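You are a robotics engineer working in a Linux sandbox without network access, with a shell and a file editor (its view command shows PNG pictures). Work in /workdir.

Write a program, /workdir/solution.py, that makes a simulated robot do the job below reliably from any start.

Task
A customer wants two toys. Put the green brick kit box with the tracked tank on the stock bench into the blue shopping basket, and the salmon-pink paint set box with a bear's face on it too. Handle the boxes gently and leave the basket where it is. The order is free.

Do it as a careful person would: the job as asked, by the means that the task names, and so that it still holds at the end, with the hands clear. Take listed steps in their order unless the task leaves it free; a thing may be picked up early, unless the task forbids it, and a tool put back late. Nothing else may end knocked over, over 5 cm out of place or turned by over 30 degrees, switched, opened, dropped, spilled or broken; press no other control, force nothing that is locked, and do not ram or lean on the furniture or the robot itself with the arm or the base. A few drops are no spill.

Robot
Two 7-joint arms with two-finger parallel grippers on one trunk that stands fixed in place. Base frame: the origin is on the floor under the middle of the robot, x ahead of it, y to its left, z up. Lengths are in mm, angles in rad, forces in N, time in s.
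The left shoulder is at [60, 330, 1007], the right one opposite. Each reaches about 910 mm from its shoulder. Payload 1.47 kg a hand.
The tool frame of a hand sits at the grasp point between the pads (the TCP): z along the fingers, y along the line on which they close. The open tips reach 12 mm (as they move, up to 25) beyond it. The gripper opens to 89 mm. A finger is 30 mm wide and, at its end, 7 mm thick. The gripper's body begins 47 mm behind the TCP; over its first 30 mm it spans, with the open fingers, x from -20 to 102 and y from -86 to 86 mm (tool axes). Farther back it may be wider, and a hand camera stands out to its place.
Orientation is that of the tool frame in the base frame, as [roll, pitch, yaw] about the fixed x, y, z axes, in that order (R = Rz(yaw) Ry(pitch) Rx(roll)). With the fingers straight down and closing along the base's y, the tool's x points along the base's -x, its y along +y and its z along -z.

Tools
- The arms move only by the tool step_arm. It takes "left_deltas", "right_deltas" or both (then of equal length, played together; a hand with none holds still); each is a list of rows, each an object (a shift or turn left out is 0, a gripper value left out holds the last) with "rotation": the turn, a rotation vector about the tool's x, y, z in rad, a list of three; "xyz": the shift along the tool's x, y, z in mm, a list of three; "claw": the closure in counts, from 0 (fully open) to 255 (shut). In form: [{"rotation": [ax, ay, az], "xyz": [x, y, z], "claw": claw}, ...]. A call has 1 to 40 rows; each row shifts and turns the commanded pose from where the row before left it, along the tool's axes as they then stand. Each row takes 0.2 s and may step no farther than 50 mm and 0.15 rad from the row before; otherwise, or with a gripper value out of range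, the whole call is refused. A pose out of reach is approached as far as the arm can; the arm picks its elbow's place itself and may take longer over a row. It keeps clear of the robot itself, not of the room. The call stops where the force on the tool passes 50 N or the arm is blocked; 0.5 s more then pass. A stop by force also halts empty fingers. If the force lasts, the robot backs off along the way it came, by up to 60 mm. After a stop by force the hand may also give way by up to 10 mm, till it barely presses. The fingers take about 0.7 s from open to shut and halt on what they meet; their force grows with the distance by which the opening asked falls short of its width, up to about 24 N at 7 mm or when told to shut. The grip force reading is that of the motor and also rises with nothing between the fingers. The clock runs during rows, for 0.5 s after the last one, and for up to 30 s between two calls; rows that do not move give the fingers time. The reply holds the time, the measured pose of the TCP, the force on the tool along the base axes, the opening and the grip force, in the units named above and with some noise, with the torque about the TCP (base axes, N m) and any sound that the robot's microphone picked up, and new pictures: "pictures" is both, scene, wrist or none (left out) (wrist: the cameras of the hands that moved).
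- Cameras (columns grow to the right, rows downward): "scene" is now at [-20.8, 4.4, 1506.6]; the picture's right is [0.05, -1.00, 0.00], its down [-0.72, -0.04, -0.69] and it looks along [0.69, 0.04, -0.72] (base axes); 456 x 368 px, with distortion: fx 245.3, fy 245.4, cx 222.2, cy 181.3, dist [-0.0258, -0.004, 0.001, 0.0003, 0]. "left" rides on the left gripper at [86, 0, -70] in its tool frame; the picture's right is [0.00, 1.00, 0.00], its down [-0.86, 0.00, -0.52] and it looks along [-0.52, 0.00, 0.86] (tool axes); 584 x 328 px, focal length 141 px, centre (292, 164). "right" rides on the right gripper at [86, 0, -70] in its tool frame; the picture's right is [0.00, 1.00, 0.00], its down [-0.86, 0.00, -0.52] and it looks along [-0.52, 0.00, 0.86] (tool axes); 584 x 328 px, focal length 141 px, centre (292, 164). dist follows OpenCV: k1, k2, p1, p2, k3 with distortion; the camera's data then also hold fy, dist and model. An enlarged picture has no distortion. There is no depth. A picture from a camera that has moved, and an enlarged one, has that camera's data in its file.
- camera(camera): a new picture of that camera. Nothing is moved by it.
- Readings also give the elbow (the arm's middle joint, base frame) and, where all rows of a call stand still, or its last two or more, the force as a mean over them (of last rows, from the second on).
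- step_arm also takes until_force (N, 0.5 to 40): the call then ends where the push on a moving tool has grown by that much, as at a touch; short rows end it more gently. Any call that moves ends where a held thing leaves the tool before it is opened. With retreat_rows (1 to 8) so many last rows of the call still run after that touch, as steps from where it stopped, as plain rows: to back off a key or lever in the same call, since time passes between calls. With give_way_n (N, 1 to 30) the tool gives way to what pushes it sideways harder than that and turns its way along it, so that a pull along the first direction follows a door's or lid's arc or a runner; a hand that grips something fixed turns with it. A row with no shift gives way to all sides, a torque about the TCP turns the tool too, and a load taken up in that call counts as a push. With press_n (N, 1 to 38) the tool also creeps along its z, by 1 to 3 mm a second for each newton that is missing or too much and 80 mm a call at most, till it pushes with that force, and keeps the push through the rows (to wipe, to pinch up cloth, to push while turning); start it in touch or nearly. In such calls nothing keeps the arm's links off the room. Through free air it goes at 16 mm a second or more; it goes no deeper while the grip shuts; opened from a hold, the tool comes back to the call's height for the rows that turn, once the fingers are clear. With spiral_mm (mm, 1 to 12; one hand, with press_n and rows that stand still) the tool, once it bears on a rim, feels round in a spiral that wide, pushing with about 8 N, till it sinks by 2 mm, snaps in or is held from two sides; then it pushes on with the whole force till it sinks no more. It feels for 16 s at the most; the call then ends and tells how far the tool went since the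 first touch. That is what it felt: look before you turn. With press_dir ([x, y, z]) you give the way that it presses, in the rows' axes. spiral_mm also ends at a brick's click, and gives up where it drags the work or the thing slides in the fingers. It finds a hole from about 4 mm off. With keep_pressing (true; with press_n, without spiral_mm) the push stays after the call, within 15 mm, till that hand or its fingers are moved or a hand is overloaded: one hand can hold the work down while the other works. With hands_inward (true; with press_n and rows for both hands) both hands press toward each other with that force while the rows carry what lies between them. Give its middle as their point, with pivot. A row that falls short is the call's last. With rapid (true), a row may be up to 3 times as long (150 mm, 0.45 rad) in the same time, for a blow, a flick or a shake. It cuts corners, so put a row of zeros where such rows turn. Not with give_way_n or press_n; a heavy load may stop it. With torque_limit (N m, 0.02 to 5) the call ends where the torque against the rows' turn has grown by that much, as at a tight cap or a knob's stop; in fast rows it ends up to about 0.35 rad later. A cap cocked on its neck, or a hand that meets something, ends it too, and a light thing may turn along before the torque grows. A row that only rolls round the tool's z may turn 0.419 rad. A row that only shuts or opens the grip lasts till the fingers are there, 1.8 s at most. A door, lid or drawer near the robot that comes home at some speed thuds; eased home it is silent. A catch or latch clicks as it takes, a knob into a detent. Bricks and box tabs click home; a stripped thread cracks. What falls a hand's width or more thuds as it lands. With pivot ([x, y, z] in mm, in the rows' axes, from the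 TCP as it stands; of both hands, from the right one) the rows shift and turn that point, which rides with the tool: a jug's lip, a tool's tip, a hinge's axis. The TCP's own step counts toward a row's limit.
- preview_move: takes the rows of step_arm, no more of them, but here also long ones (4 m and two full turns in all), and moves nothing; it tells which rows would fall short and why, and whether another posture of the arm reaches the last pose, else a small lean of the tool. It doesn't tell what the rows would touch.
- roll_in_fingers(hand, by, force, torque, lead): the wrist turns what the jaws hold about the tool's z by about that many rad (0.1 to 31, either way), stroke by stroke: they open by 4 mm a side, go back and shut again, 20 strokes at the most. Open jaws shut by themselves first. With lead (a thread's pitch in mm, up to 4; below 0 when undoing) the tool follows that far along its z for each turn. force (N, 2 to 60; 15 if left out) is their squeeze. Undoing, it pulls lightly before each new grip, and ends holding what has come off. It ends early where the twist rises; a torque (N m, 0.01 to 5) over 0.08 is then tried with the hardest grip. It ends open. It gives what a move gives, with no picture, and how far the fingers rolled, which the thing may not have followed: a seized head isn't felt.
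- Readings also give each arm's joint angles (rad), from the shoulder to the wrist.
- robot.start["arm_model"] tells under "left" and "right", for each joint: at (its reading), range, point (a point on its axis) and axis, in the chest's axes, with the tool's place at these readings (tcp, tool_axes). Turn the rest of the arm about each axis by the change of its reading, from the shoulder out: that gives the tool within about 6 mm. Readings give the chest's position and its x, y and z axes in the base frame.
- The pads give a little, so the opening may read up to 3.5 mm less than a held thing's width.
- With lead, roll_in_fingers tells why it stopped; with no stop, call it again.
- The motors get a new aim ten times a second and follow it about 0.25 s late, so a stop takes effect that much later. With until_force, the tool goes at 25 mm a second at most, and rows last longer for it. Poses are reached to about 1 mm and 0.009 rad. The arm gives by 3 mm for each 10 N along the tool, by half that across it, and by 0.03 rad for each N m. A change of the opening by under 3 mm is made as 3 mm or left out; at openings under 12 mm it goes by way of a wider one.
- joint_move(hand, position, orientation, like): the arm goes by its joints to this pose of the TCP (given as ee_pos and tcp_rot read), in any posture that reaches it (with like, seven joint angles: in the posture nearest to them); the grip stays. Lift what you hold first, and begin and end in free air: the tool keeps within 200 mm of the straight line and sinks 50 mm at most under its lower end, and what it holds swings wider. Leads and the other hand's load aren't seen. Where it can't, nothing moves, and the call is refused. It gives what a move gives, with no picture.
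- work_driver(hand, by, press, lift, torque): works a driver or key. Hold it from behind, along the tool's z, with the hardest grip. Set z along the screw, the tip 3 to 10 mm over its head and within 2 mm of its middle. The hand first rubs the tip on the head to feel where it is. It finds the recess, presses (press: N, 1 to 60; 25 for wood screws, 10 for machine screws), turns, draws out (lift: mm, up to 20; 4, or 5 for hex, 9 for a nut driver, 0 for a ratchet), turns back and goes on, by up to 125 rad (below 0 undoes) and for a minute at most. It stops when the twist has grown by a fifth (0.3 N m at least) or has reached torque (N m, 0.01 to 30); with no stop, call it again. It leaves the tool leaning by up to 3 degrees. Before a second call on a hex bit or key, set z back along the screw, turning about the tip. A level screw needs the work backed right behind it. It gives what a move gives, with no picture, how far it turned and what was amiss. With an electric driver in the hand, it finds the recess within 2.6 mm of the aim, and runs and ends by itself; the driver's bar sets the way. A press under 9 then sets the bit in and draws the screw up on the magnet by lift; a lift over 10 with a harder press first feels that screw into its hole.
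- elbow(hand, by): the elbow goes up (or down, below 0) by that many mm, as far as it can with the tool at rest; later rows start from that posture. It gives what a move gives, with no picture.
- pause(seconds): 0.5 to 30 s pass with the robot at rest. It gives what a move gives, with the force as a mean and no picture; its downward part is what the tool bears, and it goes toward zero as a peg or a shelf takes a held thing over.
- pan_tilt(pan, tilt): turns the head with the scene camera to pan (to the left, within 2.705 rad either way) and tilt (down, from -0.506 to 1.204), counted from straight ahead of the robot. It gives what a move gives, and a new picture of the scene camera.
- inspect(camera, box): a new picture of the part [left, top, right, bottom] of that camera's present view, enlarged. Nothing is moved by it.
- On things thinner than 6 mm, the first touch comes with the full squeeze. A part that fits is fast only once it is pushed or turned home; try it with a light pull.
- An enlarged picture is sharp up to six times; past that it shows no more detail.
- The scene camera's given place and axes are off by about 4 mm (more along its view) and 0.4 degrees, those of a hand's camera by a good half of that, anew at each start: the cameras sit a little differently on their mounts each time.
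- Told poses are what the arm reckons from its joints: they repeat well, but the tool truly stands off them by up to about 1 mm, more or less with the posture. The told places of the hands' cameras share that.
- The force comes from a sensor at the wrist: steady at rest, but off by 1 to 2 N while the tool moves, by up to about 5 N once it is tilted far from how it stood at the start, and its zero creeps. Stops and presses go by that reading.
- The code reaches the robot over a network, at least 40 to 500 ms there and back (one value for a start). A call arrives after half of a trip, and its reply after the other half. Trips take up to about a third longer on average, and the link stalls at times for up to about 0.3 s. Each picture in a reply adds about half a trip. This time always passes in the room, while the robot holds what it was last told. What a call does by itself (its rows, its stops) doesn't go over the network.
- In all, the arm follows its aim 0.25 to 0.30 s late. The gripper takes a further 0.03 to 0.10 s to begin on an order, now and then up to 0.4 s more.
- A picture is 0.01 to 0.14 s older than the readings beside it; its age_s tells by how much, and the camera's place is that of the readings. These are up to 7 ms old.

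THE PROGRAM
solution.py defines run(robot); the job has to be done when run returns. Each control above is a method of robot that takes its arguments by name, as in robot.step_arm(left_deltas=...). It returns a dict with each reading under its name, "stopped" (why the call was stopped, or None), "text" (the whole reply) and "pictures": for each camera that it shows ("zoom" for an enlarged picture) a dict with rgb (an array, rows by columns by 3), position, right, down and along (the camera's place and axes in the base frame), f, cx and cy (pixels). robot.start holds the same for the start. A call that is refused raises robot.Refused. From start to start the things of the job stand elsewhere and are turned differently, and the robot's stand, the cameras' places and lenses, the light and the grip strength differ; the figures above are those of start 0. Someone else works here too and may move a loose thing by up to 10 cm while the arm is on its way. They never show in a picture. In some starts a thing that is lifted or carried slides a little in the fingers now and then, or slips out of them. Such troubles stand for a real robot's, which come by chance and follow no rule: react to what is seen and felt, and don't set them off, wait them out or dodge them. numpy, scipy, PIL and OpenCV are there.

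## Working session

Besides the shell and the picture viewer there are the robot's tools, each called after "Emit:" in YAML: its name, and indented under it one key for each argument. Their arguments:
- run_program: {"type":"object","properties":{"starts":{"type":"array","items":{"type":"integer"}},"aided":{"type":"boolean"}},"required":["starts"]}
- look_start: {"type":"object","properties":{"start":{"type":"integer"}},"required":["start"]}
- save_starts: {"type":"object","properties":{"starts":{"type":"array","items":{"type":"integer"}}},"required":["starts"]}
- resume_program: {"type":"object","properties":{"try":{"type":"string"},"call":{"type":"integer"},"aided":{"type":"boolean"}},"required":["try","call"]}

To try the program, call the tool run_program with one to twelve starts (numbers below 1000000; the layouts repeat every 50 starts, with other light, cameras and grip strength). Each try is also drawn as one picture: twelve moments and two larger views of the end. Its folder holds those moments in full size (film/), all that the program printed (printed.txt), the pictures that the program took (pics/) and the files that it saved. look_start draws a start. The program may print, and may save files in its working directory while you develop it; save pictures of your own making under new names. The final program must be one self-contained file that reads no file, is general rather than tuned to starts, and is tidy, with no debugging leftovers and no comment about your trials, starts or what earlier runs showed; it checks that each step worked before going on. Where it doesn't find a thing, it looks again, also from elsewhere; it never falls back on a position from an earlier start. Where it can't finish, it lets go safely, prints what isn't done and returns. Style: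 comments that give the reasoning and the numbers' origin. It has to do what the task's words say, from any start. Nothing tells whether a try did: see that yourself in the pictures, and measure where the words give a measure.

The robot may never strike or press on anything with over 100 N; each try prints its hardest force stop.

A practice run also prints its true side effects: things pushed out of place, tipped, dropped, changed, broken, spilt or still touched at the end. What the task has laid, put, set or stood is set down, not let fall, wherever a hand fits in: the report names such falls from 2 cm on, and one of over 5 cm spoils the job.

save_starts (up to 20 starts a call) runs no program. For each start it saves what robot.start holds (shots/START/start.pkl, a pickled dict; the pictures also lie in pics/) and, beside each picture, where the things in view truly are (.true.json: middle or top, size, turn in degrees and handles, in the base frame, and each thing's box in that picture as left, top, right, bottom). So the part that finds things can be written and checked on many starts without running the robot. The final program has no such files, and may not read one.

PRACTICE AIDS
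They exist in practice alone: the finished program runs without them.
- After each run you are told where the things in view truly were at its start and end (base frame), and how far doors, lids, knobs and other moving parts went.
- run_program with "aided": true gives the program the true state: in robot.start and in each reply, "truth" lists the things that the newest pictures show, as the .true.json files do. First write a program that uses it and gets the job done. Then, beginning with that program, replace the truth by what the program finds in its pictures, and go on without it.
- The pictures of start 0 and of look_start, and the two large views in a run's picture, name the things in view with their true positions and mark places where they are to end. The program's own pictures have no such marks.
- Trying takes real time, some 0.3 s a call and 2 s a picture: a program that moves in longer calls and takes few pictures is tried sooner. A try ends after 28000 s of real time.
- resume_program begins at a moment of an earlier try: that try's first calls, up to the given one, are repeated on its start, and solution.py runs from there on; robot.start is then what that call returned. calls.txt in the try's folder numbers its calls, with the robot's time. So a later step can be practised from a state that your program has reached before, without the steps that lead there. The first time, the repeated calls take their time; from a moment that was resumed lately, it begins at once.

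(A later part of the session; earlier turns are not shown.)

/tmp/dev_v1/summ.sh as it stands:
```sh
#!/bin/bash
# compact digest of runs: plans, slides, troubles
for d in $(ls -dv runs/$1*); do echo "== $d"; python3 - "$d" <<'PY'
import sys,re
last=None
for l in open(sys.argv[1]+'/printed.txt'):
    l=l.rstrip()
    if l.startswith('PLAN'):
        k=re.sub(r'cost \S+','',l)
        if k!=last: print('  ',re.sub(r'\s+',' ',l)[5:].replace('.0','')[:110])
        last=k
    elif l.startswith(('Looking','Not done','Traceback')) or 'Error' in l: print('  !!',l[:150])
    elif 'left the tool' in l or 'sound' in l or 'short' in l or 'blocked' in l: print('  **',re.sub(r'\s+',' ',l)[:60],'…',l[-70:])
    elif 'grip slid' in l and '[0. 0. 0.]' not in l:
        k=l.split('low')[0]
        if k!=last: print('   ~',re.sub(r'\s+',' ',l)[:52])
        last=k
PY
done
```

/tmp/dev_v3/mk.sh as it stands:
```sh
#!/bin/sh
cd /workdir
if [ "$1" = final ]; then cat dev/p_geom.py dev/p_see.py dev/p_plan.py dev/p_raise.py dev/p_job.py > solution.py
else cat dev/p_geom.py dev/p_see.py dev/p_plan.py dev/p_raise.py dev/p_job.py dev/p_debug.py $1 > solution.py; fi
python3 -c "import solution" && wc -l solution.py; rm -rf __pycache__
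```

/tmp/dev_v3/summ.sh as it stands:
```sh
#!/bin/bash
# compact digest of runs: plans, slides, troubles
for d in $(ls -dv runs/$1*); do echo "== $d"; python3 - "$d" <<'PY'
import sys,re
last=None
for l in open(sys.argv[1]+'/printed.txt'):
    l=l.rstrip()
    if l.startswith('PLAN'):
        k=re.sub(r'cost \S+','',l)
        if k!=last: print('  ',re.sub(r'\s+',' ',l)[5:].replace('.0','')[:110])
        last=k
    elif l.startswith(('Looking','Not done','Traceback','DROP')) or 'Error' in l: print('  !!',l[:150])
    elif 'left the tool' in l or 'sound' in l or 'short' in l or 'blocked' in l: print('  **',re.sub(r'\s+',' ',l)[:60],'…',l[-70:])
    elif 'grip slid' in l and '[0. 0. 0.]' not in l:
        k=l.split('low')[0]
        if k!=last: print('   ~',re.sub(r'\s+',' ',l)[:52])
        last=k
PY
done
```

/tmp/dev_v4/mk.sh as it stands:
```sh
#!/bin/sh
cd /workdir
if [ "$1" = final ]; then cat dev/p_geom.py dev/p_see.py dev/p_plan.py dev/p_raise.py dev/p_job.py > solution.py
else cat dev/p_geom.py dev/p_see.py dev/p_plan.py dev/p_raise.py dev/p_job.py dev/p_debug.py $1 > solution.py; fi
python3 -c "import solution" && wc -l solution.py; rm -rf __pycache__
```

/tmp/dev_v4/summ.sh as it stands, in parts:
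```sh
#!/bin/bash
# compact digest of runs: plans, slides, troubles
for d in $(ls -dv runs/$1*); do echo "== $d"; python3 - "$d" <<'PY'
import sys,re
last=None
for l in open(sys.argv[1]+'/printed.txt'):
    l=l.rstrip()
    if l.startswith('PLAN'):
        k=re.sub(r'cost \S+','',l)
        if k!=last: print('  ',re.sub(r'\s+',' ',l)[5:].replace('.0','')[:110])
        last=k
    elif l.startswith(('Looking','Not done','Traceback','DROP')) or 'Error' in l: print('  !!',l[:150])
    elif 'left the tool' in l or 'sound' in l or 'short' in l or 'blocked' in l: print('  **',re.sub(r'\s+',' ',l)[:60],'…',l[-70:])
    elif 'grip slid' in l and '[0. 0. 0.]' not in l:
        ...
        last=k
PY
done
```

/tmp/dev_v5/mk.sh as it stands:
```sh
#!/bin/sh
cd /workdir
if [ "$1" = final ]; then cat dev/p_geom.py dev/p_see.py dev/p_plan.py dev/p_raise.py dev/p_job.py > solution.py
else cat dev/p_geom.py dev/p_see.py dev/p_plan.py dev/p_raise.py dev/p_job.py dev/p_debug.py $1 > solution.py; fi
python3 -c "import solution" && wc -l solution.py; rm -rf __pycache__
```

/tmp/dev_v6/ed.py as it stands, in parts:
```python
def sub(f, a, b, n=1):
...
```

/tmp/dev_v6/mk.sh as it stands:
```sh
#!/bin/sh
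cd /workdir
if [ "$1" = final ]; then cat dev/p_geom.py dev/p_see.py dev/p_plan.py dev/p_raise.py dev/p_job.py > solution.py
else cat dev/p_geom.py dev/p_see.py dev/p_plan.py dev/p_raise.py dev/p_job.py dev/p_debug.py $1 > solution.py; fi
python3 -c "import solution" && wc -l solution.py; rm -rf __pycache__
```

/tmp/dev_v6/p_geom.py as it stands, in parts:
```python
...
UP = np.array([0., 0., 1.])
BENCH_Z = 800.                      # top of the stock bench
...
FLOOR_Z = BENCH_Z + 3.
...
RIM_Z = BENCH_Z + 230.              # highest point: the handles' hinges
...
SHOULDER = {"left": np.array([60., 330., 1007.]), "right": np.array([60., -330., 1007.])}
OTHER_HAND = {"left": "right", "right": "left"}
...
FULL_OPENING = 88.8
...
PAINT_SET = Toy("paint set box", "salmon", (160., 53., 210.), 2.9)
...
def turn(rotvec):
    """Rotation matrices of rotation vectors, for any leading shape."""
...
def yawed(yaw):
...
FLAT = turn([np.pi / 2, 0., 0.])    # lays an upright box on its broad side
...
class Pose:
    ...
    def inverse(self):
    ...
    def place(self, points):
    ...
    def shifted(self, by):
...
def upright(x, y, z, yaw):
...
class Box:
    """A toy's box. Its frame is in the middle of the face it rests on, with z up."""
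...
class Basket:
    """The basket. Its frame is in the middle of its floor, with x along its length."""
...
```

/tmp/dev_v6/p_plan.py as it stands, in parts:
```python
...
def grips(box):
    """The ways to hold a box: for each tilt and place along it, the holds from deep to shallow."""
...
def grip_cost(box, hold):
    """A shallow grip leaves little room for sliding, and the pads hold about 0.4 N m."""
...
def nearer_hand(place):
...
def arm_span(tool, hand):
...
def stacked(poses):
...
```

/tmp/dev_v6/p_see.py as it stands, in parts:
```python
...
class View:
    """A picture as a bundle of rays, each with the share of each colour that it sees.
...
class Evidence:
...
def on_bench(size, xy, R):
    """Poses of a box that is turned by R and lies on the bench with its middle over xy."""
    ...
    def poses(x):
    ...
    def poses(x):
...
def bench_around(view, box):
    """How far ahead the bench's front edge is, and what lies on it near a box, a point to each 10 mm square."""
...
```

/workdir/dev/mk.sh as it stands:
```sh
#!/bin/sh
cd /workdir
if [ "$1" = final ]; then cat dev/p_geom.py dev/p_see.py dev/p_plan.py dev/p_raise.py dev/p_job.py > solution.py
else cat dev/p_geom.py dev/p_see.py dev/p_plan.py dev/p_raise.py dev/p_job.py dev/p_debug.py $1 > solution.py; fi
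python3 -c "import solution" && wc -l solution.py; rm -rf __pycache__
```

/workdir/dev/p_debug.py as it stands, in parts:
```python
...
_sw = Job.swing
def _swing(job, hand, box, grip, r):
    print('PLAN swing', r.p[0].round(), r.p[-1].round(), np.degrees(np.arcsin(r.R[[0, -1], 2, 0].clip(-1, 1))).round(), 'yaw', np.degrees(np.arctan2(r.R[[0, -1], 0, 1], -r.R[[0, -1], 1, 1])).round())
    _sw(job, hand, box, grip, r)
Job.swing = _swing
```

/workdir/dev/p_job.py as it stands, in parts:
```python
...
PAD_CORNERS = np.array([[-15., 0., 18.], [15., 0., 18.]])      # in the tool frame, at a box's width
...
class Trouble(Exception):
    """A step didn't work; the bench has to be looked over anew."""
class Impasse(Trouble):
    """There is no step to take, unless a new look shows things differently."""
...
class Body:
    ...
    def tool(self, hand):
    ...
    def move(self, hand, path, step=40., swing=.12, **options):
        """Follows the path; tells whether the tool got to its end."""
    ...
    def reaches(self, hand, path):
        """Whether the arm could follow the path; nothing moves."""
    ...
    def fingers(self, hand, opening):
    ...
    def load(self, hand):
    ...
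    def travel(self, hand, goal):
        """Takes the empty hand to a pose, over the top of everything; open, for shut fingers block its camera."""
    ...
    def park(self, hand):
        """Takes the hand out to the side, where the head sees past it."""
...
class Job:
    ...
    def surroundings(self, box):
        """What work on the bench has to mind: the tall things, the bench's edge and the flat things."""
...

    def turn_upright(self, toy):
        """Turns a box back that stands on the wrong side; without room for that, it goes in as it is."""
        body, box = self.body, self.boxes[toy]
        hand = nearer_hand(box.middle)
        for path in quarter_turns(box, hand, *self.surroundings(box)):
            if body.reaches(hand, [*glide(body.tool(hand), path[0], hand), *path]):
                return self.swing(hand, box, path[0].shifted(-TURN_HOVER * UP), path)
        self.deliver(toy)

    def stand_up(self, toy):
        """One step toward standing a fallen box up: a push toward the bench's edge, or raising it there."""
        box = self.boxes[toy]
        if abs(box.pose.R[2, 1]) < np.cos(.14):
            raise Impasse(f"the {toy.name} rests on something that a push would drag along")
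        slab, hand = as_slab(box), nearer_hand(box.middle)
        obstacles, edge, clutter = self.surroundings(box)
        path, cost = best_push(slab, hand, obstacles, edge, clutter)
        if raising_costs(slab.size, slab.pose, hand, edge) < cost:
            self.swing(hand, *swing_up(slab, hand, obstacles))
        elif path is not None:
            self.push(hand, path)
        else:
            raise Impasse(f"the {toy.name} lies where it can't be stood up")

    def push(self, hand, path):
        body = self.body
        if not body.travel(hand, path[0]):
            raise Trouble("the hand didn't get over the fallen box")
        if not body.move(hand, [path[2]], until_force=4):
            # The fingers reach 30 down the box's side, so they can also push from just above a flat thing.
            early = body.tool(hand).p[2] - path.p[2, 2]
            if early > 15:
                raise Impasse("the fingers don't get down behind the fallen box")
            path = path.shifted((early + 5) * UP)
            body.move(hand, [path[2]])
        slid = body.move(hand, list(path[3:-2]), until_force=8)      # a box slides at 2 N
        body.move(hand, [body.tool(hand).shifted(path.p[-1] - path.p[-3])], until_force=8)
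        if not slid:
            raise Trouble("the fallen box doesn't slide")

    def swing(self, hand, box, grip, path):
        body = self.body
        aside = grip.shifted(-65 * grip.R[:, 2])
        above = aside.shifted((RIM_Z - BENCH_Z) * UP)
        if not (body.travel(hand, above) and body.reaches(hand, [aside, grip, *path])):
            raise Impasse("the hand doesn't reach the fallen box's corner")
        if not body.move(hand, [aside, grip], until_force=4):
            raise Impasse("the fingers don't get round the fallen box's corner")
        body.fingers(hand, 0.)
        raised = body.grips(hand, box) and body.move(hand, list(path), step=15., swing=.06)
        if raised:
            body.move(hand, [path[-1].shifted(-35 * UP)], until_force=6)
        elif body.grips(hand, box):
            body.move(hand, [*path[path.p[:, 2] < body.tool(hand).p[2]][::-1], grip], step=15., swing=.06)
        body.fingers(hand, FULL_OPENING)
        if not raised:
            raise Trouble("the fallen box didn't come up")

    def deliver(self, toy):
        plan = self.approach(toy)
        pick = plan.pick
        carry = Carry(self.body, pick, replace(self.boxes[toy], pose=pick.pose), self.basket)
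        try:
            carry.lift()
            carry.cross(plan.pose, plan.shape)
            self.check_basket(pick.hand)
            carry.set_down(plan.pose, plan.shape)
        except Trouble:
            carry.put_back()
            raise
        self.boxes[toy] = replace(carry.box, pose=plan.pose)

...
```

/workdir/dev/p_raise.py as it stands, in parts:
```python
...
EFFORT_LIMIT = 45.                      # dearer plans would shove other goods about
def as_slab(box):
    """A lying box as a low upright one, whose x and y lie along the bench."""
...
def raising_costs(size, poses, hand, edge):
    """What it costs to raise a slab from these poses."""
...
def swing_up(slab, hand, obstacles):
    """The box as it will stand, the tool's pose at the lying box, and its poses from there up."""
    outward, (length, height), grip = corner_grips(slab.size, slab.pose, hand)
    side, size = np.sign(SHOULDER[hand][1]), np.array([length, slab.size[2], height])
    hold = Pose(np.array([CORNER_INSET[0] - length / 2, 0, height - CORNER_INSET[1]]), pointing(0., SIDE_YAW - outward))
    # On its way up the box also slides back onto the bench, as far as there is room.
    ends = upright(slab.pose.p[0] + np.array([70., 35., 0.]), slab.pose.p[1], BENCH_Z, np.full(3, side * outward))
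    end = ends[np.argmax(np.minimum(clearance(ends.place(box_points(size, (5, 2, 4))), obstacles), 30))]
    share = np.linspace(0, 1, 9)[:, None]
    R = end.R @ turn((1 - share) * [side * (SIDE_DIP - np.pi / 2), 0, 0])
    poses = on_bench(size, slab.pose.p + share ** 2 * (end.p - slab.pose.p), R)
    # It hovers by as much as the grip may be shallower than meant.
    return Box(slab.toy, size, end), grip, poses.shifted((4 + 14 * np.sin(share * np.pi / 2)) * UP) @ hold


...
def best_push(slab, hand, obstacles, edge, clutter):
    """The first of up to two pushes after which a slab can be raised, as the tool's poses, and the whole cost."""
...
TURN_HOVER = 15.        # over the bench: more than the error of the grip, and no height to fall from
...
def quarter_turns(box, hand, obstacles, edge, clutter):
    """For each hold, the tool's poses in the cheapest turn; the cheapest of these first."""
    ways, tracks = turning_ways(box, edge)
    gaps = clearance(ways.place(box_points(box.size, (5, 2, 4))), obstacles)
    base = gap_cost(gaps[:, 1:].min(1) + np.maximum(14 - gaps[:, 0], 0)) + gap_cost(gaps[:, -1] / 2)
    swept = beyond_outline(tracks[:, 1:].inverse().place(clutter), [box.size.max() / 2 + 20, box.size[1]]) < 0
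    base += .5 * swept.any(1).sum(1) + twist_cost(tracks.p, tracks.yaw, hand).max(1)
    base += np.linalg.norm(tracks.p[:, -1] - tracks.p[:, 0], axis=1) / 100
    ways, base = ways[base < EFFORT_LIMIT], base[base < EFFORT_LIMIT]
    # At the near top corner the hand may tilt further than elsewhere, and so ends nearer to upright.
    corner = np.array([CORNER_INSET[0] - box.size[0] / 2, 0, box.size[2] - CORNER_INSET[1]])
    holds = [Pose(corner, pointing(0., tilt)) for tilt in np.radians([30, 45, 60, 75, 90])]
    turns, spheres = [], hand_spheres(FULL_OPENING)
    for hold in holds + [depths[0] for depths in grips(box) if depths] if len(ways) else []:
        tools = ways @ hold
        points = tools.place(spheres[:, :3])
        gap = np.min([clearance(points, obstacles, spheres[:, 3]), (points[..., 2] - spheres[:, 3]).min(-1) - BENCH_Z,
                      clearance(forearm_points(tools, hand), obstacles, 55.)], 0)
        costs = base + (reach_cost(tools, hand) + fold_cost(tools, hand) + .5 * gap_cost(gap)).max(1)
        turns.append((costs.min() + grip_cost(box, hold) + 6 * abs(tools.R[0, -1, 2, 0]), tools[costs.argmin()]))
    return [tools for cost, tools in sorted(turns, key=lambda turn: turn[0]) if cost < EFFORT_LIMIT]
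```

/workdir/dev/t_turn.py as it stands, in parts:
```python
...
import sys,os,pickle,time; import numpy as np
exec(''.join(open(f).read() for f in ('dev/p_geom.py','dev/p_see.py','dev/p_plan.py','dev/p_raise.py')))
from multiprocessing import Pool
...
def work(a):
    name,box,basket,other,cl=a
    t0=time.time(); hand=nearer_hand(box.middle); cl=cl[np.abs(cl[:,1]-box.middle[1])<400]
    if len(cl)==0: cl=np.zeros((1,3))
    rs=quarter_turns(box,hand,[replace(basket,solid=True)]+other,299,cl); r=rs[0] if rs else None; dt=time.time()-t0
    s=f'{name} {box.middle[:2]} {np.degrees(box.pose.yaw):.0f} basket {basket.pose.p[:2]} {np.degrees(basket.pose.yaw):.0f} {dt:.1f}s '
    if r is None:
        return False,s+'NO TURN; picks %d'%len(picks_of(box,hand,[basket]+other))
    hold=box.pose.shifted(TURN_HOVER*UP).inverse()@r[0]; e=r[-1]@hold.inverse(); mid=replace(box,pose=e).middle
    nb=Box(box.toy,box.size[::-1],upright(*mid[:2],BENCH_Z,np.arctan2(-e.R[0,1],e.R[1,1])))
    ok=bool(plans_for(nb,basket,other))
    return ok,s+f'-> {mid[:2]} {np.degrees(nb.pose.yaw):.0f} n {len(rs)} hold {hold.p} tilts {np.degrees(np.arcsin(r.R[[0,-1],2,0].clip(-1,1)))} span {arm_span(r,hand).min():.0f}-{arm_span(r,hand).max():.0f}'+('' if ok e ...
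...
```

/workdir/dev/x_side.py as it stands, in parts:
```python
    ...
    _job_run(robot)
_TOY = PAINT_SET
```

```bash
cd /workdir && python3 - <<'E'
import sys; sys.path.insert(0,'dev')
from ed import *
R='dev/p_raise.py'
s=open(J).read()
a=s.index('    def turn_upright'); b=s.index('    def push(self')
s=s[:a]+'''    def turn_upright(self, toy):
        """Turns a box back that stands on the wrong side; without room for that, it goes in as it is."""
        box = self.boxes[toy]
        hand = nearer_hand(box.middle)
        paths = quarter_turns(box, hand, *self.surroundings(box))
        if paths:
            self.swing(hand, box, paths)
        else:
            self.deliver(toy)

    def stand_up(self, toy):
        """One step toward standing a fallen box up: a push toward the bench's edge, or raising it there."""
        box = self.boxes[toy]
        if abs(box.pose.R[2, 1]) < np.cos(.14):
            raise Impasse(f"the {toy.name} rests on something that a push would drag along")
        slab = as_slab(box)
        obstacles, edge, clutter = self.surroundings(box)
        raising = {hand: raising_costs(slab.size, slab.pose, hand, edge) for hand in SHOULDER}
        pushing = {hand: best_push(slab, hand, obstacles, edge, clutter) for hand in SHOULDER}
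        hand = min(SHOULDER, key=lambda hand: min(raising[hand], pushing[hand][1]))
        path, cost = pushing[hand]
        self.body.park(OTHER_HAND[hand])
        if raising[hand] < cost:
            box, path = swing_up(slab, hand, obstacles)
            self.swing(hand, box, [path])
        elif path is not None:
            self.push(hand, path)
        else:
            raise Impasse(f"the {toy.name} lies where it can't be stood up")

'''+s[b:]
a=s.index('    def swing(self'); b=s.index('    def deliver(self')
s=s[:a]+'''    def swing(self, hand, box, paths):
        """Grips a fallen box, takes it along the first of the paths that the arm can follow, and sets it down."""
        body = self.body
        for path in paths:
            aside = path[0].shifted(-65 * path.R[0, :, 2])
            if body.travel(hand, aside.shifted((RIM_Z - BENCH_Z) * UP)) and body.reaches(hand, [aside, *path]):
                break
            body.park(hand)
        else:
            raise Impasse("the hand doesn't reach the fallen box")
        if not body.move(hand, [aside, path[0]], until_force=4):
            raise Impasse("the fingers don't get round the fallen box")
        body.fingers(hand, 0.)
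        # The stop allows for the box's weight and for the 5 N by which a tilted wrist's reading may be off.
        gently = {"step": 15., "swing": .06, "until_force": 15}
        raised = body.grips(hand, box) and body.move(hand, list(path[1:]), **gently)
        if raised:
            body.move(hand, [path[-1].shifted(-35 * UP)], until_force=6)
        elif body.grips(hand, box):
            behind = np.linalg.norm(path.place(PAD_CORNERS) - body.tool(hand).place(PAD_CORNERS), axis=(1, 2)).argmin()
            body.move(hand, list(path[:max(behind, 1)][::-1]), **gently)
        body.fingers(hand, FULL_OPENING)
        if not raised:
            raise Trouble("the fallen box didn't come up")

'''+s[b:]
open(J,'w').write(s)
sub(R,'''"""The box as it will stand, the tool's pose at the lying box, and its poses from there up."""''','''"""The box as it will stand, and the tool's poses from the lying box up to there."""''')
sub(R,'''    return Box(slab.toy, size, end), grip, poses.shifted((4 + 14 * np.sin(share * np.pi / 2)) * UP) @ hold''',
'''    return Box(slab.toy, size, end), stacked([grip, *poses.shifted((4 + 14 * np.sin(share * np.pi / 2)) * UP) @ hold])''')
sub(R,'''        turns.append((costs.min() + grip_cost(box, hold) + 6 * abs(tools.R[0, -1, 2, 0]), tools[costs.argmin()]))
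    return [tools for cost, tools in sorted(turns, key=lambda turn: turn[0]) if cost < EFFORT_LIMIT]
''','''        path = tools[costs.argmin()]
        turns.append((costs.min() + grip_cost(box, hold) + 6 * abs(path.R[-1, 2, 0]), path))
    return [stacked([path[0].shifted(-TURN_HOVER * UP), *path])
            for cost, path in sorted(turns, key=lambda choice: choice[0])[:8] if cost < EFFORT_LIMIT]
''')
sub(R,'''"""For each hold, the tool's poses in the cheapest turn; the cheapest of these first."""''','''"""The few cheapest turns, each with another hold, as the tool's poses from the grip on."""''')
sub(D,'def _swing(job, hand, box, grip, r):\n','def _swing(job, hand, box, rs):\n    r = rs[0]\n'); sub(D,'_sw(job, hand, box, grip, r)','_sw(job, hand, box, rs)')
sub('dev/t_turn.py','box.pose.shifted(TURN_HOVER*UP).inverse()@r[0]','box.pose.inverse()@r[0]')
E
dev/mk.sh; cat > /tmp/t7.py <<'E'
import sys,pickle,time; import numpy as np
exec(''.join(open('dev/'+f).read() for f in ('p_geom.py','p_see.py','p_plan.py','p_raise.py')))
np.set_printoptions(precision=0,suppress=True)
L=pickle.load(open('runs/049_start403/log2.pkl','rb'))
W={c:View(p).wood for c,p in L[0]['pictures'].items()}
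e=[e for e in L if 'surroundings' in e['tag']][-1]; c=list(e['pictures'])[0]; v=View(e['pictures'][c],W[c])
basket=Basket(upright(740,139,FLOOR_Z,np.radians(77)),True); size=np.array(PAINT_SET.size)
box=Box(PAINT_SET,size,on_bench(size,np.array([540.,206]),yawed(np.radians(-13))@FLAT))
edge,cl=bench_around(v,box); print(edge,len(cl))
im=e['pictures'][c]['rgb'][...,::-1]; cv2.imwrite('/tmp/a.png',cv2.resize(im,None,fx=1.5,fy=1.5))
pickle.dump((edge,cl),open('/tmp/c403.pkl','wb'))
for hand in SHOULDER:
  for C in (cl,np.zeros((1,3))):
    t=time.time(); p,cost=best_push(as_slab(box),hand,[basket],edge,C); print(hand,len(C),cost,p and (p.p[2],p.p[-3]),'%.0fs'%(time.time()-t))
E
export OMP_NUM_THREADS=1; python3 /tmp/t7.py
```

```text
1443 solution.py
346.0 2882
left 2882 45.0 None 2s
left 1 45.0 None 0s
right 2882 45.0 None 2s
right 1 45.0 None 0s
```

View /tmp/a.png

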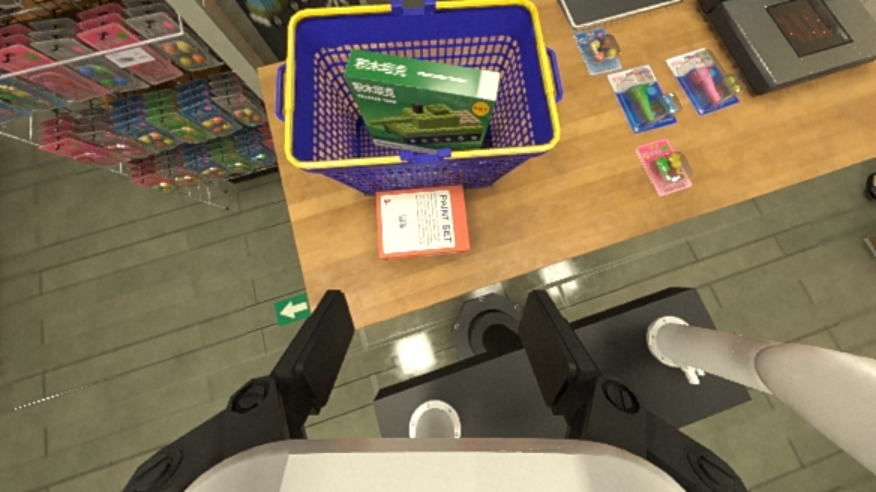

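```bash
cd /workdir && cat dev/x_drag.py dev/x_fric.py dev/x_pinch.py | cut -c1-170; for d in runs/01[4-9]* runs/02[0-4]*; do echo $d $(tail -25 $d/solution.py | grep -c 'press_n') $(grep -c . $d/printed.txt); done
```

```text
def _run(robot):
    body = Body(robot); hand = 'left'
    def where():
        r = robot.camera(camera='scene')
    tool = Pose(np.array([542., 303., 900.]), pointing(0., 0.))
    body.fingers(hand, 0.)
    body.travel(hand, tool.shifted(150 * UP)); body.look(hand)
    body.move(hand, [tool])
    body.move(hand, [tool.shifted(-50 * UP)], until_force=5)
    for press in (8, 16, 28):
        body.now = robot.step_arm(left_deltas=[{}] * 3, press_n=press)
        for k in range(2):
            body.move(hand, [body.tool(hand).shifted([-15, 0, 0])], step=3., press_n=press)
        where()
    body.move(hand, [body.tool(hand).shifted(100 * UP)])
    body.look(hand)

def _run(robot):
    job = Job(robot); body = job.body
    job.survey()
    toy = PAINT_SET
    body.park('right')
    box = job.boxes[toy]; hand = 'left'
    flip = np.pi * (abs(wrap(box.pose.yaw)) > np.pi / 2)
    pose = box.pose @ upright(0., 0., 0., flip)
    grip = pose @ Pose(np.array([0, 0, 210 - 3.]), pointing(0., 0.))
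    body.travel(hand, backed_off(grip, 110.))
    body.move(hand, [grip], until_force=4)
    def show(tag):
        r = robot.pause(seconds=.5); body.now = r
        print(tag, r['left_ee_pos'], r['left_wrist_force'], r['left_grip_width'], r['left_finger_force'])
    show('free')
    for opening in (51., 48.):
        body.fingers(hand, opening); show('grip %s' % opening)
        for k in range(5):
            body.move(hand, [body.tool(hand).shifted(-3 * UP)], step=1.); print('   push', body.now['left_ee_pos'], body.now['left_wrist_force'], body.now['left_finger_fo
        body.fingers(hand, 70.); body.move(hand, [grip])
    # topple it outward: push its top sideways
    side = pose.R[:, 1] * np.sign(pose.R[1, 1]) * -1
    body.fingers(hand, 89.)
    body.move(hand, [grip.shifted(side * 70 + 5 * UP)], step=8.)
    body.move(hand, [body.tool(hand).shifted(100 * UP)])
    body.park(hand); body.look_with_head()

# ---- experiment: pinch a lying box's corner from above ----
def _run(robot):
    body = Body(robot); hand = 'right'
    body.look_with_head()
    T = TRUTH['brick kit box']; print({k: v for k, v in T.items()})
    print([ (k, v.get('centre'), v.get('size'), v.get('yaw')) for k, v in TRUTH.items()])
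    slab = Box(BRICK_KIT, np.array([280., 200., 60.]), upright(*T['centre'][:2], T['centre'][2] - 30, np.radians(T['yaw'])))
    corners = slab.pose.place(np.array([[sx * 140, sy * 100, 60] for sx in (-1, 1) for sy in (-1, 1)], float))
    k = np.argmin(corners[:, 1]); sx, sy = (-1, -1, 1, 1)[k], (-1, 1, -1, 1)[k]
    inward = slab.pose.R @ unit(np.array([-sx, -sy, 0.]))
    print('corner', corners[k], inward)
    yaw = np.arctan2(inward[1], inward[0])
    for inset in (17.,):
        grip = Pose(corners[k] + inset * inward + 0 * UP, pointing(yaw, 0.))
        body.travel(hand, grip.shifted(150 * UP)); body.look(hand)
        body.move(hand, [grip], until_force=4); body.look(hand)
        for opening in (70, 62, 54, 46, 38):
            body.fingers(hand, opening)
            if body.now[hand + '_grip_width'] > opening + 4: break
        body.look(hand)
        body.move(hand, [grip.shifted(25 * UP)], step=8.); body.look(hand)
        body.move(hand, [grip], until_force=4)
        body.fingers(hand, FULL_OPENING); body.withdraw(hand)
runs/014_start112 0 44
runs/015_start115 0 68
runs/016_start112 0 211
runs/017_start101 0 152
runs/018_start116 0 50
runs/019_start112 0 19
runs/020_start105 0 190
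runs/021_start105 0 134
runs/022_start112 0 159
runs/023_start101 0 227
runs/024_start113 0 178
```

```bash
cd /workdir && dev/mk.sh dev/x_side.py
```

```text
1479 solution.py
```

Emit:
run_program:
  starts: [456,462,445]
  aided: true

```text
start 456: the program ran to its end; ended at 972 s after 292 calls; force stops 0; side effects: none; picture: runs/050_start456/film.png
truly, at the start (base frame, mm): brick kit box middle [575.0, -329.0, 900.0], turned 3.0 degrees; shopping basket middle [717.0, -45.0, 908.0], turned 178.0 degrees; craft kit box middle [596.0, 220.0, 905.0], turned -115.0 degrees; right basket handle middle [551.0, -40.0, 1021.0], turned to -0.0 degrees (shut 0.0, open 97.0)
truly, at the end (base frame, mm): brick kit box middle [713.0, -81.0, 903.0], turned -2.0 degrees; shopping basket middle [717.0, -45.0, 908.0], turned 178.0 degrees; craft kit box middle [660.0, 12.0, 908.0], turned 178.0 degrees
truly, parts that move: right basket handle turns from 0 (shut) to 97 (open) degrees: -0 at the start, -0 to -0 on the way, -0 at the end; left basket handle turns from 0 (shut) to 97 (open) degrees: -0 at the start, -0 to -0 on the way, -0 at the end; top bench drawer unit drawer slides from 0 (shut) to 475 (open) mm: 0 at the start, 0 to 0 on the way, 0 at the end; second bench drawer unit drawer slides from 0 (shut) to 475 (open) mm: 0 at the start, 0 to 0 on the way, 0 at the end

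start 462: the program ran to its end; ended at 375 s after 120 calls; force stops 0; side effects: none; picture: runs/050_start462/film.png
truly, at the start (base frame, mm): brick kit box middle [401.0, -437.0, 900.0], turned -8.0 degrees; shopping basket middle [559.0, -58.0, 908.0], turned 4.0 degrees; craft kit box middle [441.0, 206.0, 905.0], turned -141.0 degrees; left basket handle middle [394.0, -71.0, 1021.0], turned to -0.0 degrees (shut 0.0, open 97.0)
truly, at the end (base frame, mm): brick kit box middle [564.0, -107.0, 903.0], turned 4.0 degrees; shopping basket middle [559.0, -58.0, 908.0], turned 4.0 degrees; craft kit box middle [501.0, -19.0, 908.0], turned -175.0 degrees
truly, parts that move: left basket handle turns from 0 (shut) to 97 (open) degrees: -0 at the start, -0 to -0 on the way, -0 at the end; right basket handle turns from 0 (shut) to 97 (open) degrees: -0 at the start, -0 to -0 on the way, -0 at the end; top bench drawer unit drawer slides from 0 (shut) to 475 (open) mm: 0 at the start, 0 to 0 on the way, 0 at the end; second bench drawer unit drawer slides from 0 (shut) to 475 (open) mm: 0 at the start, 0 to 0 on the way, 0 at the end

start 445: the program ran to its end; ended at 368 s after 119 calls; force stops 0; side effects: none; picture: runs/050_start445/film.png
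truly, at the start (base frame, mm): brick kit box middle [822.0, -303.0, 900.0], turned -154.0 degrees; shopping basket middle [808.0, -13.0, 908.0], turned 0.0 degrees; craft kit box middle [521.0, 318.0, 905.0], turned 41.0 degrees
truly, at the end (base frame, mm): brick kit box middle [808.0, -63.0, 903.0], turned 180.0 degrees; shopping basket middle [808.0, -13.0, 908.0], turned 0.0 degrees; craft kit box middle [747.0, 24.0, 908.0], turned -179.0 degrees
truly, parts that move: left basket handle turns from 0 (shut) to 97 (open) degrees: -0 at the start, -0 to -0 on the way, -0 at the end; right basket handle turns from 0 (shut) to 97 (open) degrees: -0 at the start, -0 to -0 on the way, -0 at the end; top bench drawer unit drawer slides from 0 (shut) to 475 (open) mm: 0 at the start, 0 to 0 on the way, 0 at the end; second bench drawer unit drawer slides from 0 (shut) to 475 (open) mm: 0 at the start, 0 to 0 on the way, 0 at the end
```

```bash
cd /workdir && dev/summ.sh 050; sed -i 's/^_TOY = PAINT_SET/_TOY = BRICK_KIT/' dev/x_side.py; dev/mk.sh dev/x_side.py
```

```text
== runs/050_start445
   turns [519.8 318.2 905. ] yaw 42.8 tilt 0 h210 left 8
   swing [474. 276. 990.] [613. 358. 957.] [90. 0.] yaw [43. 43.]
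  !! DROP staged
   green right cost 1.9/6.6 tilt 38 [ -0. 0. 187.] askew 0 [[0, 0, 150], [0, 20, 0]] [ -6. -49.] 0
   turns [640.4 415.3 880. ] yaw -32.9 tilt 0 h160 left 8
   swing [567. 463. 940.] [ 640. 247. 1007.] [90. 0.] yaw [-33. -62.]
   salmon left cost 1/4.1 tilt 28 [-14. 0. 191.] askew 0 [[0, 0, 50], [0, 20, 0]] [-59. 39.] -0
== runs/050_start456
   turns [592.9 225.6 905. ] yaw 67.5 tilt 0 h210 left 8
   swing [617. 283. 990.] [686. 212. 957.] [90. 0.] yaw [-112. -27.]
  **  11 41.1 l travel<swing<_swing<turn_u [589, 340, 1220] F [-0 … n: row 20 (row 20: the arm is stretched; short by 25.0 mm and 0.0 rad)
  **  13 50.2 l travel<swing<_swing<turn_u [558, 339, 1237] F [-0 … an: row 25 (row 25: the arm is stretched; short by 8.0 mm and 0.0 rad)
  **  15 58.1 l travel<swing<_swing<turn_u [531, 335, 1252] F [-0 … an: row 20 (row 20: the arm is stretched; short by 3.0 mm and 0.0 rad)
  **  17 64.9 l travel<swing<_swing<turn_u [556, 204, 1278] F [0. … n: row 14 (row 14: the arm is stretched; short by 26.0 mm and 0.0 rad)
  **  19 72.3 l travel<swing<_swing<turn_u [549, 193, 1277] F [0. … n: row 14 (row 14: the arm is stretched; short by 28.0 mm and 0.0 rad)
  **  21 79.8 l travel<swing<_swing<turn_u [525, 197, 1277] F [0. … n: row 14 (row 14: the arm is stretched; short by 23.0 mm and 0.0 rad)
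  **  23 87.0 l travel<swing<_swing<turn_u [531, 209, 1276] F [-0 … n: row 14 (row 14: the arm is stretched; short by 23.0 mm and 0.0 rad)
  **  25 95.3 l travel<swing<_swing<turn_u [509, 275, 1278] F [-0 … n: row 20 (row 20: the arm is stretched; short by 34.0 mm and 0.0 rad)
  !! Looking again (staging) the hand doesn't reach the fallen box
   turns [592.7 224.3 905. ] yaw 66 tilt 0 h210 left 8
   swing [618. 281. 990.] [684. 210. 957.] [90. 0.] yaw [-114. -28.]
  **  35 132.5 l travel<swing<_swing<turn_u [585, 339, 1220] F [0 … n: row 20 (row 20: the arm is stretched; short by 28.0 mm and 0.0 rad)
  **  37 141.4 l travel<swing<_swing<turn_u [552, 336, 1236] F [- … n: row 25 (row 25: the arm is stretched; short by 10.0 mm and 0.0 rad)
  **  39 148.2 l travel<swing<_swing<turn_u [562, 201, 1275] F [0 … n: row 14 (row 14: the arm is stretched; short by 19.0 mm and 0.0 rad)
  **  41 158.5 l travel<swing<_swing<turn_u [524, 330, 1254] F [- … an: row 25 (row 25: the arm is stretched; short by 6.0 mm and 0.0 rad)
  **  43 165.0 l travel<swing<_swing<turn_u [551, 189, 1279] F [0 … n: row 14 (row 14: the arm is stretched; short by 25.0 mm and 0.0 rad)
  **  45 173.0 l travel<swing<_swing<turn_u [528, 196, 1275] F [0 … n: row 14 (row 14: the arm is stretched; short by 19.0 mm and 0.0 rad)
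  **  47 180.3 l travel<swing<_swing<turn_u [531, 210, 1278] F [0 … n: row 14 (row 14: the arm is stretched; short by 23.0 mm and 0.0 rad)
  **  49 188.9 l travel<swing<_swing<turn_u [504, 274, 1279] F [- … n: row 20 (row 20: the arm is stretched; short by 34.0 mm and 0.0 rad)
  !! Looking again (staging) the hand doesn't reach the fallen box
   turns [592.9 224.5 905. ] yaw 66 tilt 0 h210 left 8
   swing [618. 281. 990.] [682. 210. 957.] [90. 0.] yaw [-114. -28.]
  **  59 227.3 l travel<swing<_swing<turn_u [586, 341, 1220] F [- … n: row 20 (row 20: the arm is stretched; short by 30.0 mm and 0.0 rad)
  **  61 236.4 l travel<swing<_swing<turn_u [553, 337, 1236] F [- … n: row 26 (row 26: the arm is stretched; short by 30.0 mm and 0.0 rad)
  **  63 243.0 l travel<swing<_swing<turn_u [556, 202, 1277] F [- … n: row 14 (row 14: the arm is stretched; short by 26.0 mm and 0.0 rad)
  **  65 252.4 l travel<swing<_swing<turn_u [526, 332, 1252] F [- … an: row 25 (row 25: the arm is stretched; short by 7.0 mm and 0.0 rad)
  **  67 258.9 l travel<swing<_swing<turn_u [554, 191, 1276] F [0 … n: row 14 (row 14: the arm is stretched; short by 22.0 mm and 0.0 rad)
  **  69 266.7 l travel<swing<_swing<turn_u [526, 196, 1277] F [- … n: row 14 (row 14: the arm is stretched; short by 19.0 mm and 0.0 rad)
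  **  71 274.9 l travel<swing<_swing<turn_u [532, 208, 1276] F [- … n: row 14 (row 14: the arm is stretched; short by 21.0 mm and 0.0 rad)
  **  73 283.4 l travel<swing<_swing<turn_u [504, 274, 1278] F [- … n: row 20 (row 20: the arm is stretched; short by 33.0 mm and 0.0 rad)
  !! Looking again (staging) the hand doesn't reach the fallen box
   turns [592.4 224.2 905. ] yaw 66.1 tilt 0 h210 left 8
   swing [617. 281. 990.] [685. 210. 957.] [90. 0.] yaw [-114. -28.]
  **  83 321.4 l travel<swing<_swing<turn_u [586, 340, 1220] F [- … n: row 20 (row 20: the arm is stretched; short by 29.0 mm and 0.0 rad)
  **  85 330.5 l travel<swing<_swing<turn_u [554, 336, 1237] F [- … n: row 25 (row 25: the arm is stretched; short by 11.0 mm and 0.0 rad)
  **  87 339.6 l travel<swing<_swing<turn_u [526, 332, 1252] F [- … an: row 25 (row 25: the arm is stretched; short by 6.0 mm and 0.0 rad)
  **  89 346.0 l travel<swing<_swing<turn_u [561, 203, 1278] F [- … n: row 14 (row 14: the arm is stretched; short by 21.0 mm and 0.0 rad)
  **  91 353.3 l travel<swing<_swing<turn_u [552, 191, 1278] F [0 … n: row 14 (row 14: the arm is stretched; short by 25.0 mm and 0.0 rad)
  **  93 360.7 l travel<swing<_swing<turn_u [526, 196, 1276] F [- … n: row 14 (row 14: the arm is stretched; short by 19.0 mm and 0.0 rad)
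  **  95 368.0 l travel<swing<_swing<turn_u [532, 208, 1277] F [- … n: row 14 (row 14: the arm is stretched; short by 19.0 mm and 0.0 rad)
  **  97 376.6 l travel<swing<_swing<turn_u [505, 274, 1278] F [- … n: row 20 (row 20: the arm is stretched; short by 35.0 mm and 0.0 rad)
  !! Looking again (staging) the hand doesn't reach the fallen box
   turns [592.3 224. 905. ] yaw 66.1 tilt 0 h210 left 8
   swing [617. 281. 990.] [683. 210. 957.] [90. 0.] yaw [-114. -28.]
  ** 107 415.0 l travel<swing<_swing<turn_u [585, 339, 1221] F [- … n: row 20 (row 20: the arm is stretched; short by 31.0 mm and 0.0 rad)
  ** 109 424.3 l travel<swing<_swing<turn_u [556, 338, 1234] F [- … n: row 25 (row 25: the arm is stretched; short by 11.0 mm and 0.0 rad)
  ** 111 433.0 l travel<swing<_swing<turn_u [524, 331, 1254] F [- … an: row 25 (row 25: the arm is stretched; short by 6.0 mm and 0.0 rad)
  ** 113 439.6 l travel<swing<_swing<turn_u [557, 202, 1277] F [- … n: row 14 (row 14: the arm is stretched; short by 25.0 mm and 0.0 rad)
  ** 115 446.9 l travel<swing<_swing<turn_u [553, 189, 1277] F [0 … n: row 14 (row 14: the arm is stretched; short by 22.0 mm and 0.0 rad)
  ** 117 454.3 l travel<swing<_swing<turn_u [526, 196, 1278] F [- … n: row 14 (row 14: the arm is stretched; short by 20.0 mm and 0.0 rad)
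  ** 119 461.7 l travel<swing<_swing<turn_u [531, 207, 1277] F [- … n: row 14 (row 14: the arm is stretched; short by 21.0 mm and 0.0 rad)
  ** 121 470.2 l travel<swing<_swing<turn_u [505, 274, 1278] F [- … n: row 20 (row 20: the arm is stretched; short by 35.0 mm and 0.0 rad)
  !! Looking again (staging) the hand doesn't reach the fallen box
   turns [593.1 224.8 905. ] yaw 65.8 tilt 0 h210 left 8
   swing [618. 281. 990.] [685. 210. 957.] [90. 0.] yaw [-114. -28.]
  ** 131 506.9 l travel<swing<_swing<turn_u [586, 341, 1219] F [- … an: row 19 (row 19: the arm is stretched; short by 3.0 mm and 0.0 rad)
  ** 133 515.9 l travel<swing<_swing<turn_u [552, 336, 1236] F [- … n: row 25 (row 25: the arm is stretched; short by 11.0 mm and 0.0 rad)
  ** 135 522.5 l travel<swing<_swing<turn_u [556, 204, 1278] F [- … n: row 14 (row 14: the arm is stretched; short by 27.0 mm and 0.0 rad)
  ** 137 529.9 l travel<swing<_swing<turn_u [555, 190, 1276] F [- … n: row 14 (row 14: the arm is stretched; short by 21.0 mm and 0.0 rad)
  ** 139 540.1 l travel<swing<_swing<turn_u [522, 332, 1254] F [- … an: row 25 (row 25: the arm is stretched; short by 7.0 mm and 0.0 rad)
  ** 141 547.4 l travel<swing<_swing<turn_u [526, 198, 1277] F [- … n: row 14 (row 14: the arm is stretched; short by 20.0 mm and 0.0 rad)
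  ** 143 554.8 l travel<swing<_swing<turn_u [532, 208, 1277] F [- … n: row 14 (row 14: the arm is stretched; short by 20.0 mm and 0.0 rad)
  ** 145 563.2 l travel<swing<_swing<turn_u [504, 274, 1277] F [- … n: row 20 (row 20: the arm is stretched; short by 35.0 mm and 0.0 rad)
  !! Looking again (staging) the hand doesn't reach the fallen box
  !! DROP staged
   green right cost 1.3/2.3 tilt 38 [ -0. 0. 187.] askew 0 [[0, 0, 0], [0, 0, 50]] [ 0. -37.] 0
  !! Looking again: the brick kit box didn't come up
   green right cost 1.3/2.3 tilt 38 [ -0. 0. 187.] askew 0 [[0, 0, 0], [0, 0, 50]] [ 0. -37.] -0
   ~  grip slid [0.1 0. 6.3] turn 2.0 low 1053 [ 671.6 -9
   salmon left cost 2.8/5.2 tilt 38 [ -0. 0. 197.] askew 0 [[0, 0, 150], [0, 0, 50]] [-59. 52.] 0
  ** 218 773.4 l lift<advance [536, 232, 1110] F [-1.0, -1.3, -0. … e held thing left the tool; the commanded pose is now the measured one
  !! Looking again: the paint set box slipped out
   salmon left cost 3.6/6.6 tilt 28 [-14. 0. 191.] askew 0 [[0, 0, 150], [0, 10, 0]] [-59. 52.] -0
  ** 236 823.0 l lift<advance [482, 245, 1121] F [-0.8, -1.1, -0. … e held thing left the tool; the commanded pose is now the measured one
  !! Looking again: the paint set box slipped out
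   salmon left cost 0.9/3.9 tilt 28 [-14. 0. 191.] askew 0 [[0, 0, 0], [0, 10, 0]] [-59. 52.] 0
  ** 256 874.0 l lift<advance [490, 240, 1075] F [-0.1, 0.0, -0.6 … e held thing left the tool; the commanded pose is now the measured one
  !! Looking again: the paint set box slipped out
   ~  grip slid [ 1.1 0. -2.3] turn -1.3 low 1069 [ 640.3
== runs/050_start462
   turns [441.9 209.9 905. ] yaw 39.6 tilt 0 h210 left 8
   swing [442. 210. 991.] [502. 305. 895.] [ 28. -62.] yaw [40. 40.]
  !! DROP staged
   green right cost 0.1/3 tilt 15 [ -0. 0. 175.] askew 0 [[0, 0, 0], [0, 0, 50]] [ 0. -49.] 0
   ~  grip slid [ 0. -0. 0.4] turn -1.7 low 1062 [ 400.2 
   turns [695.9 256.1 880. ] yaw 23.9 tilt 0 h160 left 8
   swing [696. 256. 941.] [655. 358. 920.] [ 28. -62.] yaw [ 24. 110.]
   salmon left cost 1.5/2.7 tilt 28 [-14. 0. 191.] askew 0 [[0, 0, 150], [0, 0, 0]] [-59. 39.] -0
   ~  grip slid [1. 0. 0.7] turn -1.4 low 1063 [ 492.5 -2
1479 solution.py
```

Emit:
run_program:
  starts: [405,408]
  aided: true

```text
start 405: the program ran to its end; ended at 377 s after 117 calls; force stops 0; side effects: none; picture: runs/051_start405/film.png
truly, at the start (base frame, mm): brick kit box middle [375.0, -364.0, 900.0], turned -174.0 degrees; shopping basket middle [570.0, -4.0, 908.0], turned -6.0 degrees; craft kit box middle [668.0, 330.0, 905.0], turned 19.0 degrees; left basket handle middle [405.0, 13.0, 1021.0], turned to -0.0 degrees (shut 0.0, open 97.0)
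truly, at the end (base frame, mm): brick kit box middle [563.0, -45.0, 903.0], turned 2.0 degrees; shopping basket middle [570.0, -4.0, 908.0], turned -6.0 degrees; craft kit box middle [546.0, 50.0, 908.0], turned -6.0 degrees
truly, parts that move: left basket handle turns from 0 (shut) to 97 (open) degrees: -0 at the start, -0 to -0 on the way, -0 at the end; right basket handle turns from 0 (shut) to 97 (open) degrees: -0 at the start, -0 to -0 on the way, -0 at the end; top bench drawer unit drawer slides from 0 (shut) to 475 (open) mm: 0 at the start, 0 to 0 on the way, 0 at the end

start 408: the program ran to its end; ended at 376 s after 118 calls; force stops 0; side effects: none; picture: runs/051_start408/film.png
truly, at the start (base frame, mm): brick kit box middle [480.0, -346.0, 900.0], turned 25.0 degrees; shopping basket middle [650.0, -50.0, 908.0], turned 0.0 degrees; craft kit box middle [604.0, 418.0, 905.0], turned -30.0 degrees; left basket handle middle [484.0, -50.0, 1021.0], turned to -0.0 degrees (shut 0.0, open 97.0)
truly, at the end (base frame, mm): brick kit box middle [654.0, -84.0, 903.0], turned -173.0 degrees; shopping basket middle [653.0, -48.0, 908.0], turned 0.0 degrees; craft kit box middle [597.0, 7.0, 908.0], turned 0.0 degrees
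truly, parts that move: left basket handle turns from 0 (shut) to 97 (open) degrees: -0 at the start, -0 to -0 on the way, -0 at the end; right basket handle turns from 0 (shut) to 97 (open) degrees: -0 at the start, -0 to -0 on the way, -0 at the end; top bench drawer unit drawer slides from 0 (shut) to 475 (open) mm: 0 at the start, 0 to 0 on the way, 0 at the end
```

```bash
cd /workdir && dev/summ.sh 051
```

```text
== runs/051_start405
   turns [ 374.3 -365.7 900. ] yaw 5.5 tilt 0 h200 right 8
   swing [ 374. -366. 975.] [ 444. -379. 955.] [ 15. -75.] yaw [ 6. -23.]
  !! DROP staged
   turns [ 565.1 -262. 940. ] yaw 8.4 tilt 0 h280 right 8
   swing [ 565. -262. 1067.] [ 494. -294. 915.] [ 38. -52.] yaw [ 8. -20.]
   green right cost 0.6/2 tilt 15 [ -0. 0. 175.] askew 0 [[0, 0, 0], [0, 0, 50]] [ -5. -37.] 8
   salmon left cost 0.8/2.6 tilt 28 [ -0. 0. 191.] askew 0 [[0, 0, 50], [0, 0, 0]] [-30. 52.] -0
== runs/051_start408
   turns [ 480.4 -344.1 900. ] yaw 25.2 tilt 0 h200 right 8
   swing [ 480. -344. 981.] [ 497. -343. 955.] [ 28. -62.] yaw [ 25. -32.]
   ~  grip slid [ 2.2 -0. -0.7] turn -1.0 low 1064 [ 376.
  !! DROP staged
   turns [ 433.8 -244.2 940. ] yaw -43.7 tilt 0 h280 right 8
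   swing [ 434. -244. 1067.] [ 522. -388. 915.] [ 38. -52.] yaw [-44. -44.]
   green right cost 0.3/3 tilt 15 [ -0. 0. 175.] askew 0 [[0, 0, 0], [0, 20, 0]] [ 5. -37.] 7
   ~  grip slid [-0.1 0. 4.7] turn -0.7 low 1062 [ 621.5 
   salmon left cost 0.7/3.1 tilt 28 [-14. 0. 191.] askew 0 [[0, 0, 0], [0, 0, 50]] [-59. 52.] 0
```

```bash
cd /workdir && cat > /tmp/t8.py <<'E'
import sys,pickle,time; import numpy as np
exec(''.join(open('dev/'+f).read() for f in ('p_geom.py','p_see.py','p_plan.py','p_raise.py')))
np.set_printoptions(precision=0,suppress=True,linewidth=200)
L=pickle.load(open('runs/050_start456/log2.pkl','rb'))
W={c:View(p).wood for c,p in L[0]['pictures'].items()}
e=[e for e in L if 'surroundings' in e['tag']][0]; c=list(e['pictures'])[0]; v=View(e['pictures'][c],W[c])
basket=Basket(upright(715,-45,FLOOR_Z,np.radians(-2)),True); size=np.array(PAINT_SET.size)
box=Box(PAINT_SET,size,upright(593,225,BENCH_Z,np.radians(67)))
edge,cl=bench_around(v,box); print(edge,len(cl))
for p in quarter_turns(box,'left',[basket],edge,cl):
    print(p.p[0],p.p[-1],np.degrees(np.arcsin(p.R[[0,-1],2,0].clip(-1,1))),np.degrees(np.arctan2(p.R[[0,-1],0,1],-p.R[[0,-1],1,1])),arm_span(p,'left'))
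E
export OMP_NUM_THREADS=1; python3 /tmp/t8.py; grep -m3 -A3 'short by' runs/050_start456/printed.txt | cut -c1-330
```

```text
300.0 2221
[617. 282. 990.] [686. 211. 957.] [90.  0.] [-113.  -27.] [620. 620. 562. 499. 435. 372. 333. 342. 390. 461. 529. 594.]
[617. 282. 990.] [626. 261. 957.] [ 75. -15.] [-113.  -27.] [616. 617. 555. 490. 424. 358. 329. 346. 396. 468. 534. 594.]
[617. 282. 990.] [566. 261. 957.] [ 60. -30.] [-113.  -27.] [606. 609. 544. 477. 409. 342. 327. 356. 410. 480. 541. 596.]
[593. 225. 991.] [584. 379. 895.] [ 28. -62.] [67. 67.] [497. 503. 494. 485. 476. 468. 489. 512. 535. 559. 580. 601.]
[587. 212. 991.] [584. 379. 909.] [ 28. -62.] [67. 67.] [498. 504. 495. 486. 477. 468. 488. 512. 535. 559. 580. 602.]
[582. 198. 985.] [602. 379. 924.] [ 15. -75.] [67. 96.] [504. 510. 516. 521. 526. 532. 540. 538. 527. 519. 516. 523.]
[587. 212. 985.] [602. 379. 909.] [ 15. -75.] [67. 96.] [504. 511. 515. 520. 525. 530. 537. 535. 524. 517. 515. 524.]
[593. 225. 997.] [454. 215. 895.] [ 38. -52.] [-113. -113.] [557. 562. 550. 538. 526. 515. 486. 453. 416. 390. 370. 364.]
 11   41.1 l travel<swing<_swing<turn_u [589, 340, 1220] F [-0.1, -1.0, -1.2] w 88.7 0.0 el [319, 454, 1086] q7 -1.4  left hand out of reach, approached as far as the arm can: row 20 (row 20: the arm is stretched; short by 25.0 mm and 0.0 rad)
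 12   44.0 l park<swing<_swing<turn_upr [330, 520, 1270] F [-0.3, 0.8, -0.2] w 88.7 0.1 el [-43, 279, 1282] q7 -0.6 
 13   50.2 l travel<swing<_swing<turn_u [558, 339, 1237] F [-0.5, -1.5, -0.3] w 88.7 0.1 el [304, 451, 1127] q7 -1.5  left hand out of reach, approached as far as the arm can: row 25 (row 25: the arm is stretched; short by 8.0 mm and 0.0 rad)
 14   53.0 l park<swing<_swing<turn_upr [330, 520, 1270] F [-0.1, 0.8, 0.2] w 88.7 0.2 el [-43, 280, 1282] q7 -0.7 
 15   58.1 l travel<swing<_swing<turn_u [531, 335, 1252] F [-0.2, -0.5, -1.3] w 88.7 0.1 el [287, 439, 1166] q7 -1.6  left hand out of reach, approached as far as the arm can: row 20 (row 20: the arm is stretched; short by 3.0 mm and 0.0 rad)
 16   60.8 l park<swing<_swing<turn_upr [330, 520, 1270] F [-0.2, 0.2, -0.2] w 88.7 0.1 el [-42, 279, 1282] q7 -0.7 
 17   64.9 l travel<swing<_swing<turn_u [556, 204, 1278] F [0.5, 0.4, -0.4] w 88.7 0.0 el [238, 226, 1222] q7 1.2  left hand out of reach, approached as far as the arm can: row 14 (row 14: the arm is stretched; short by 26.0 mm and 0.0 rad)
 18   68.5 l park<swing<_swing<turn_upr [330, 520, 1270] F [0.0, 0.4, -0.2] w 88.7 0.1 el [-42, 281, 1282] q7 -0.7 
```

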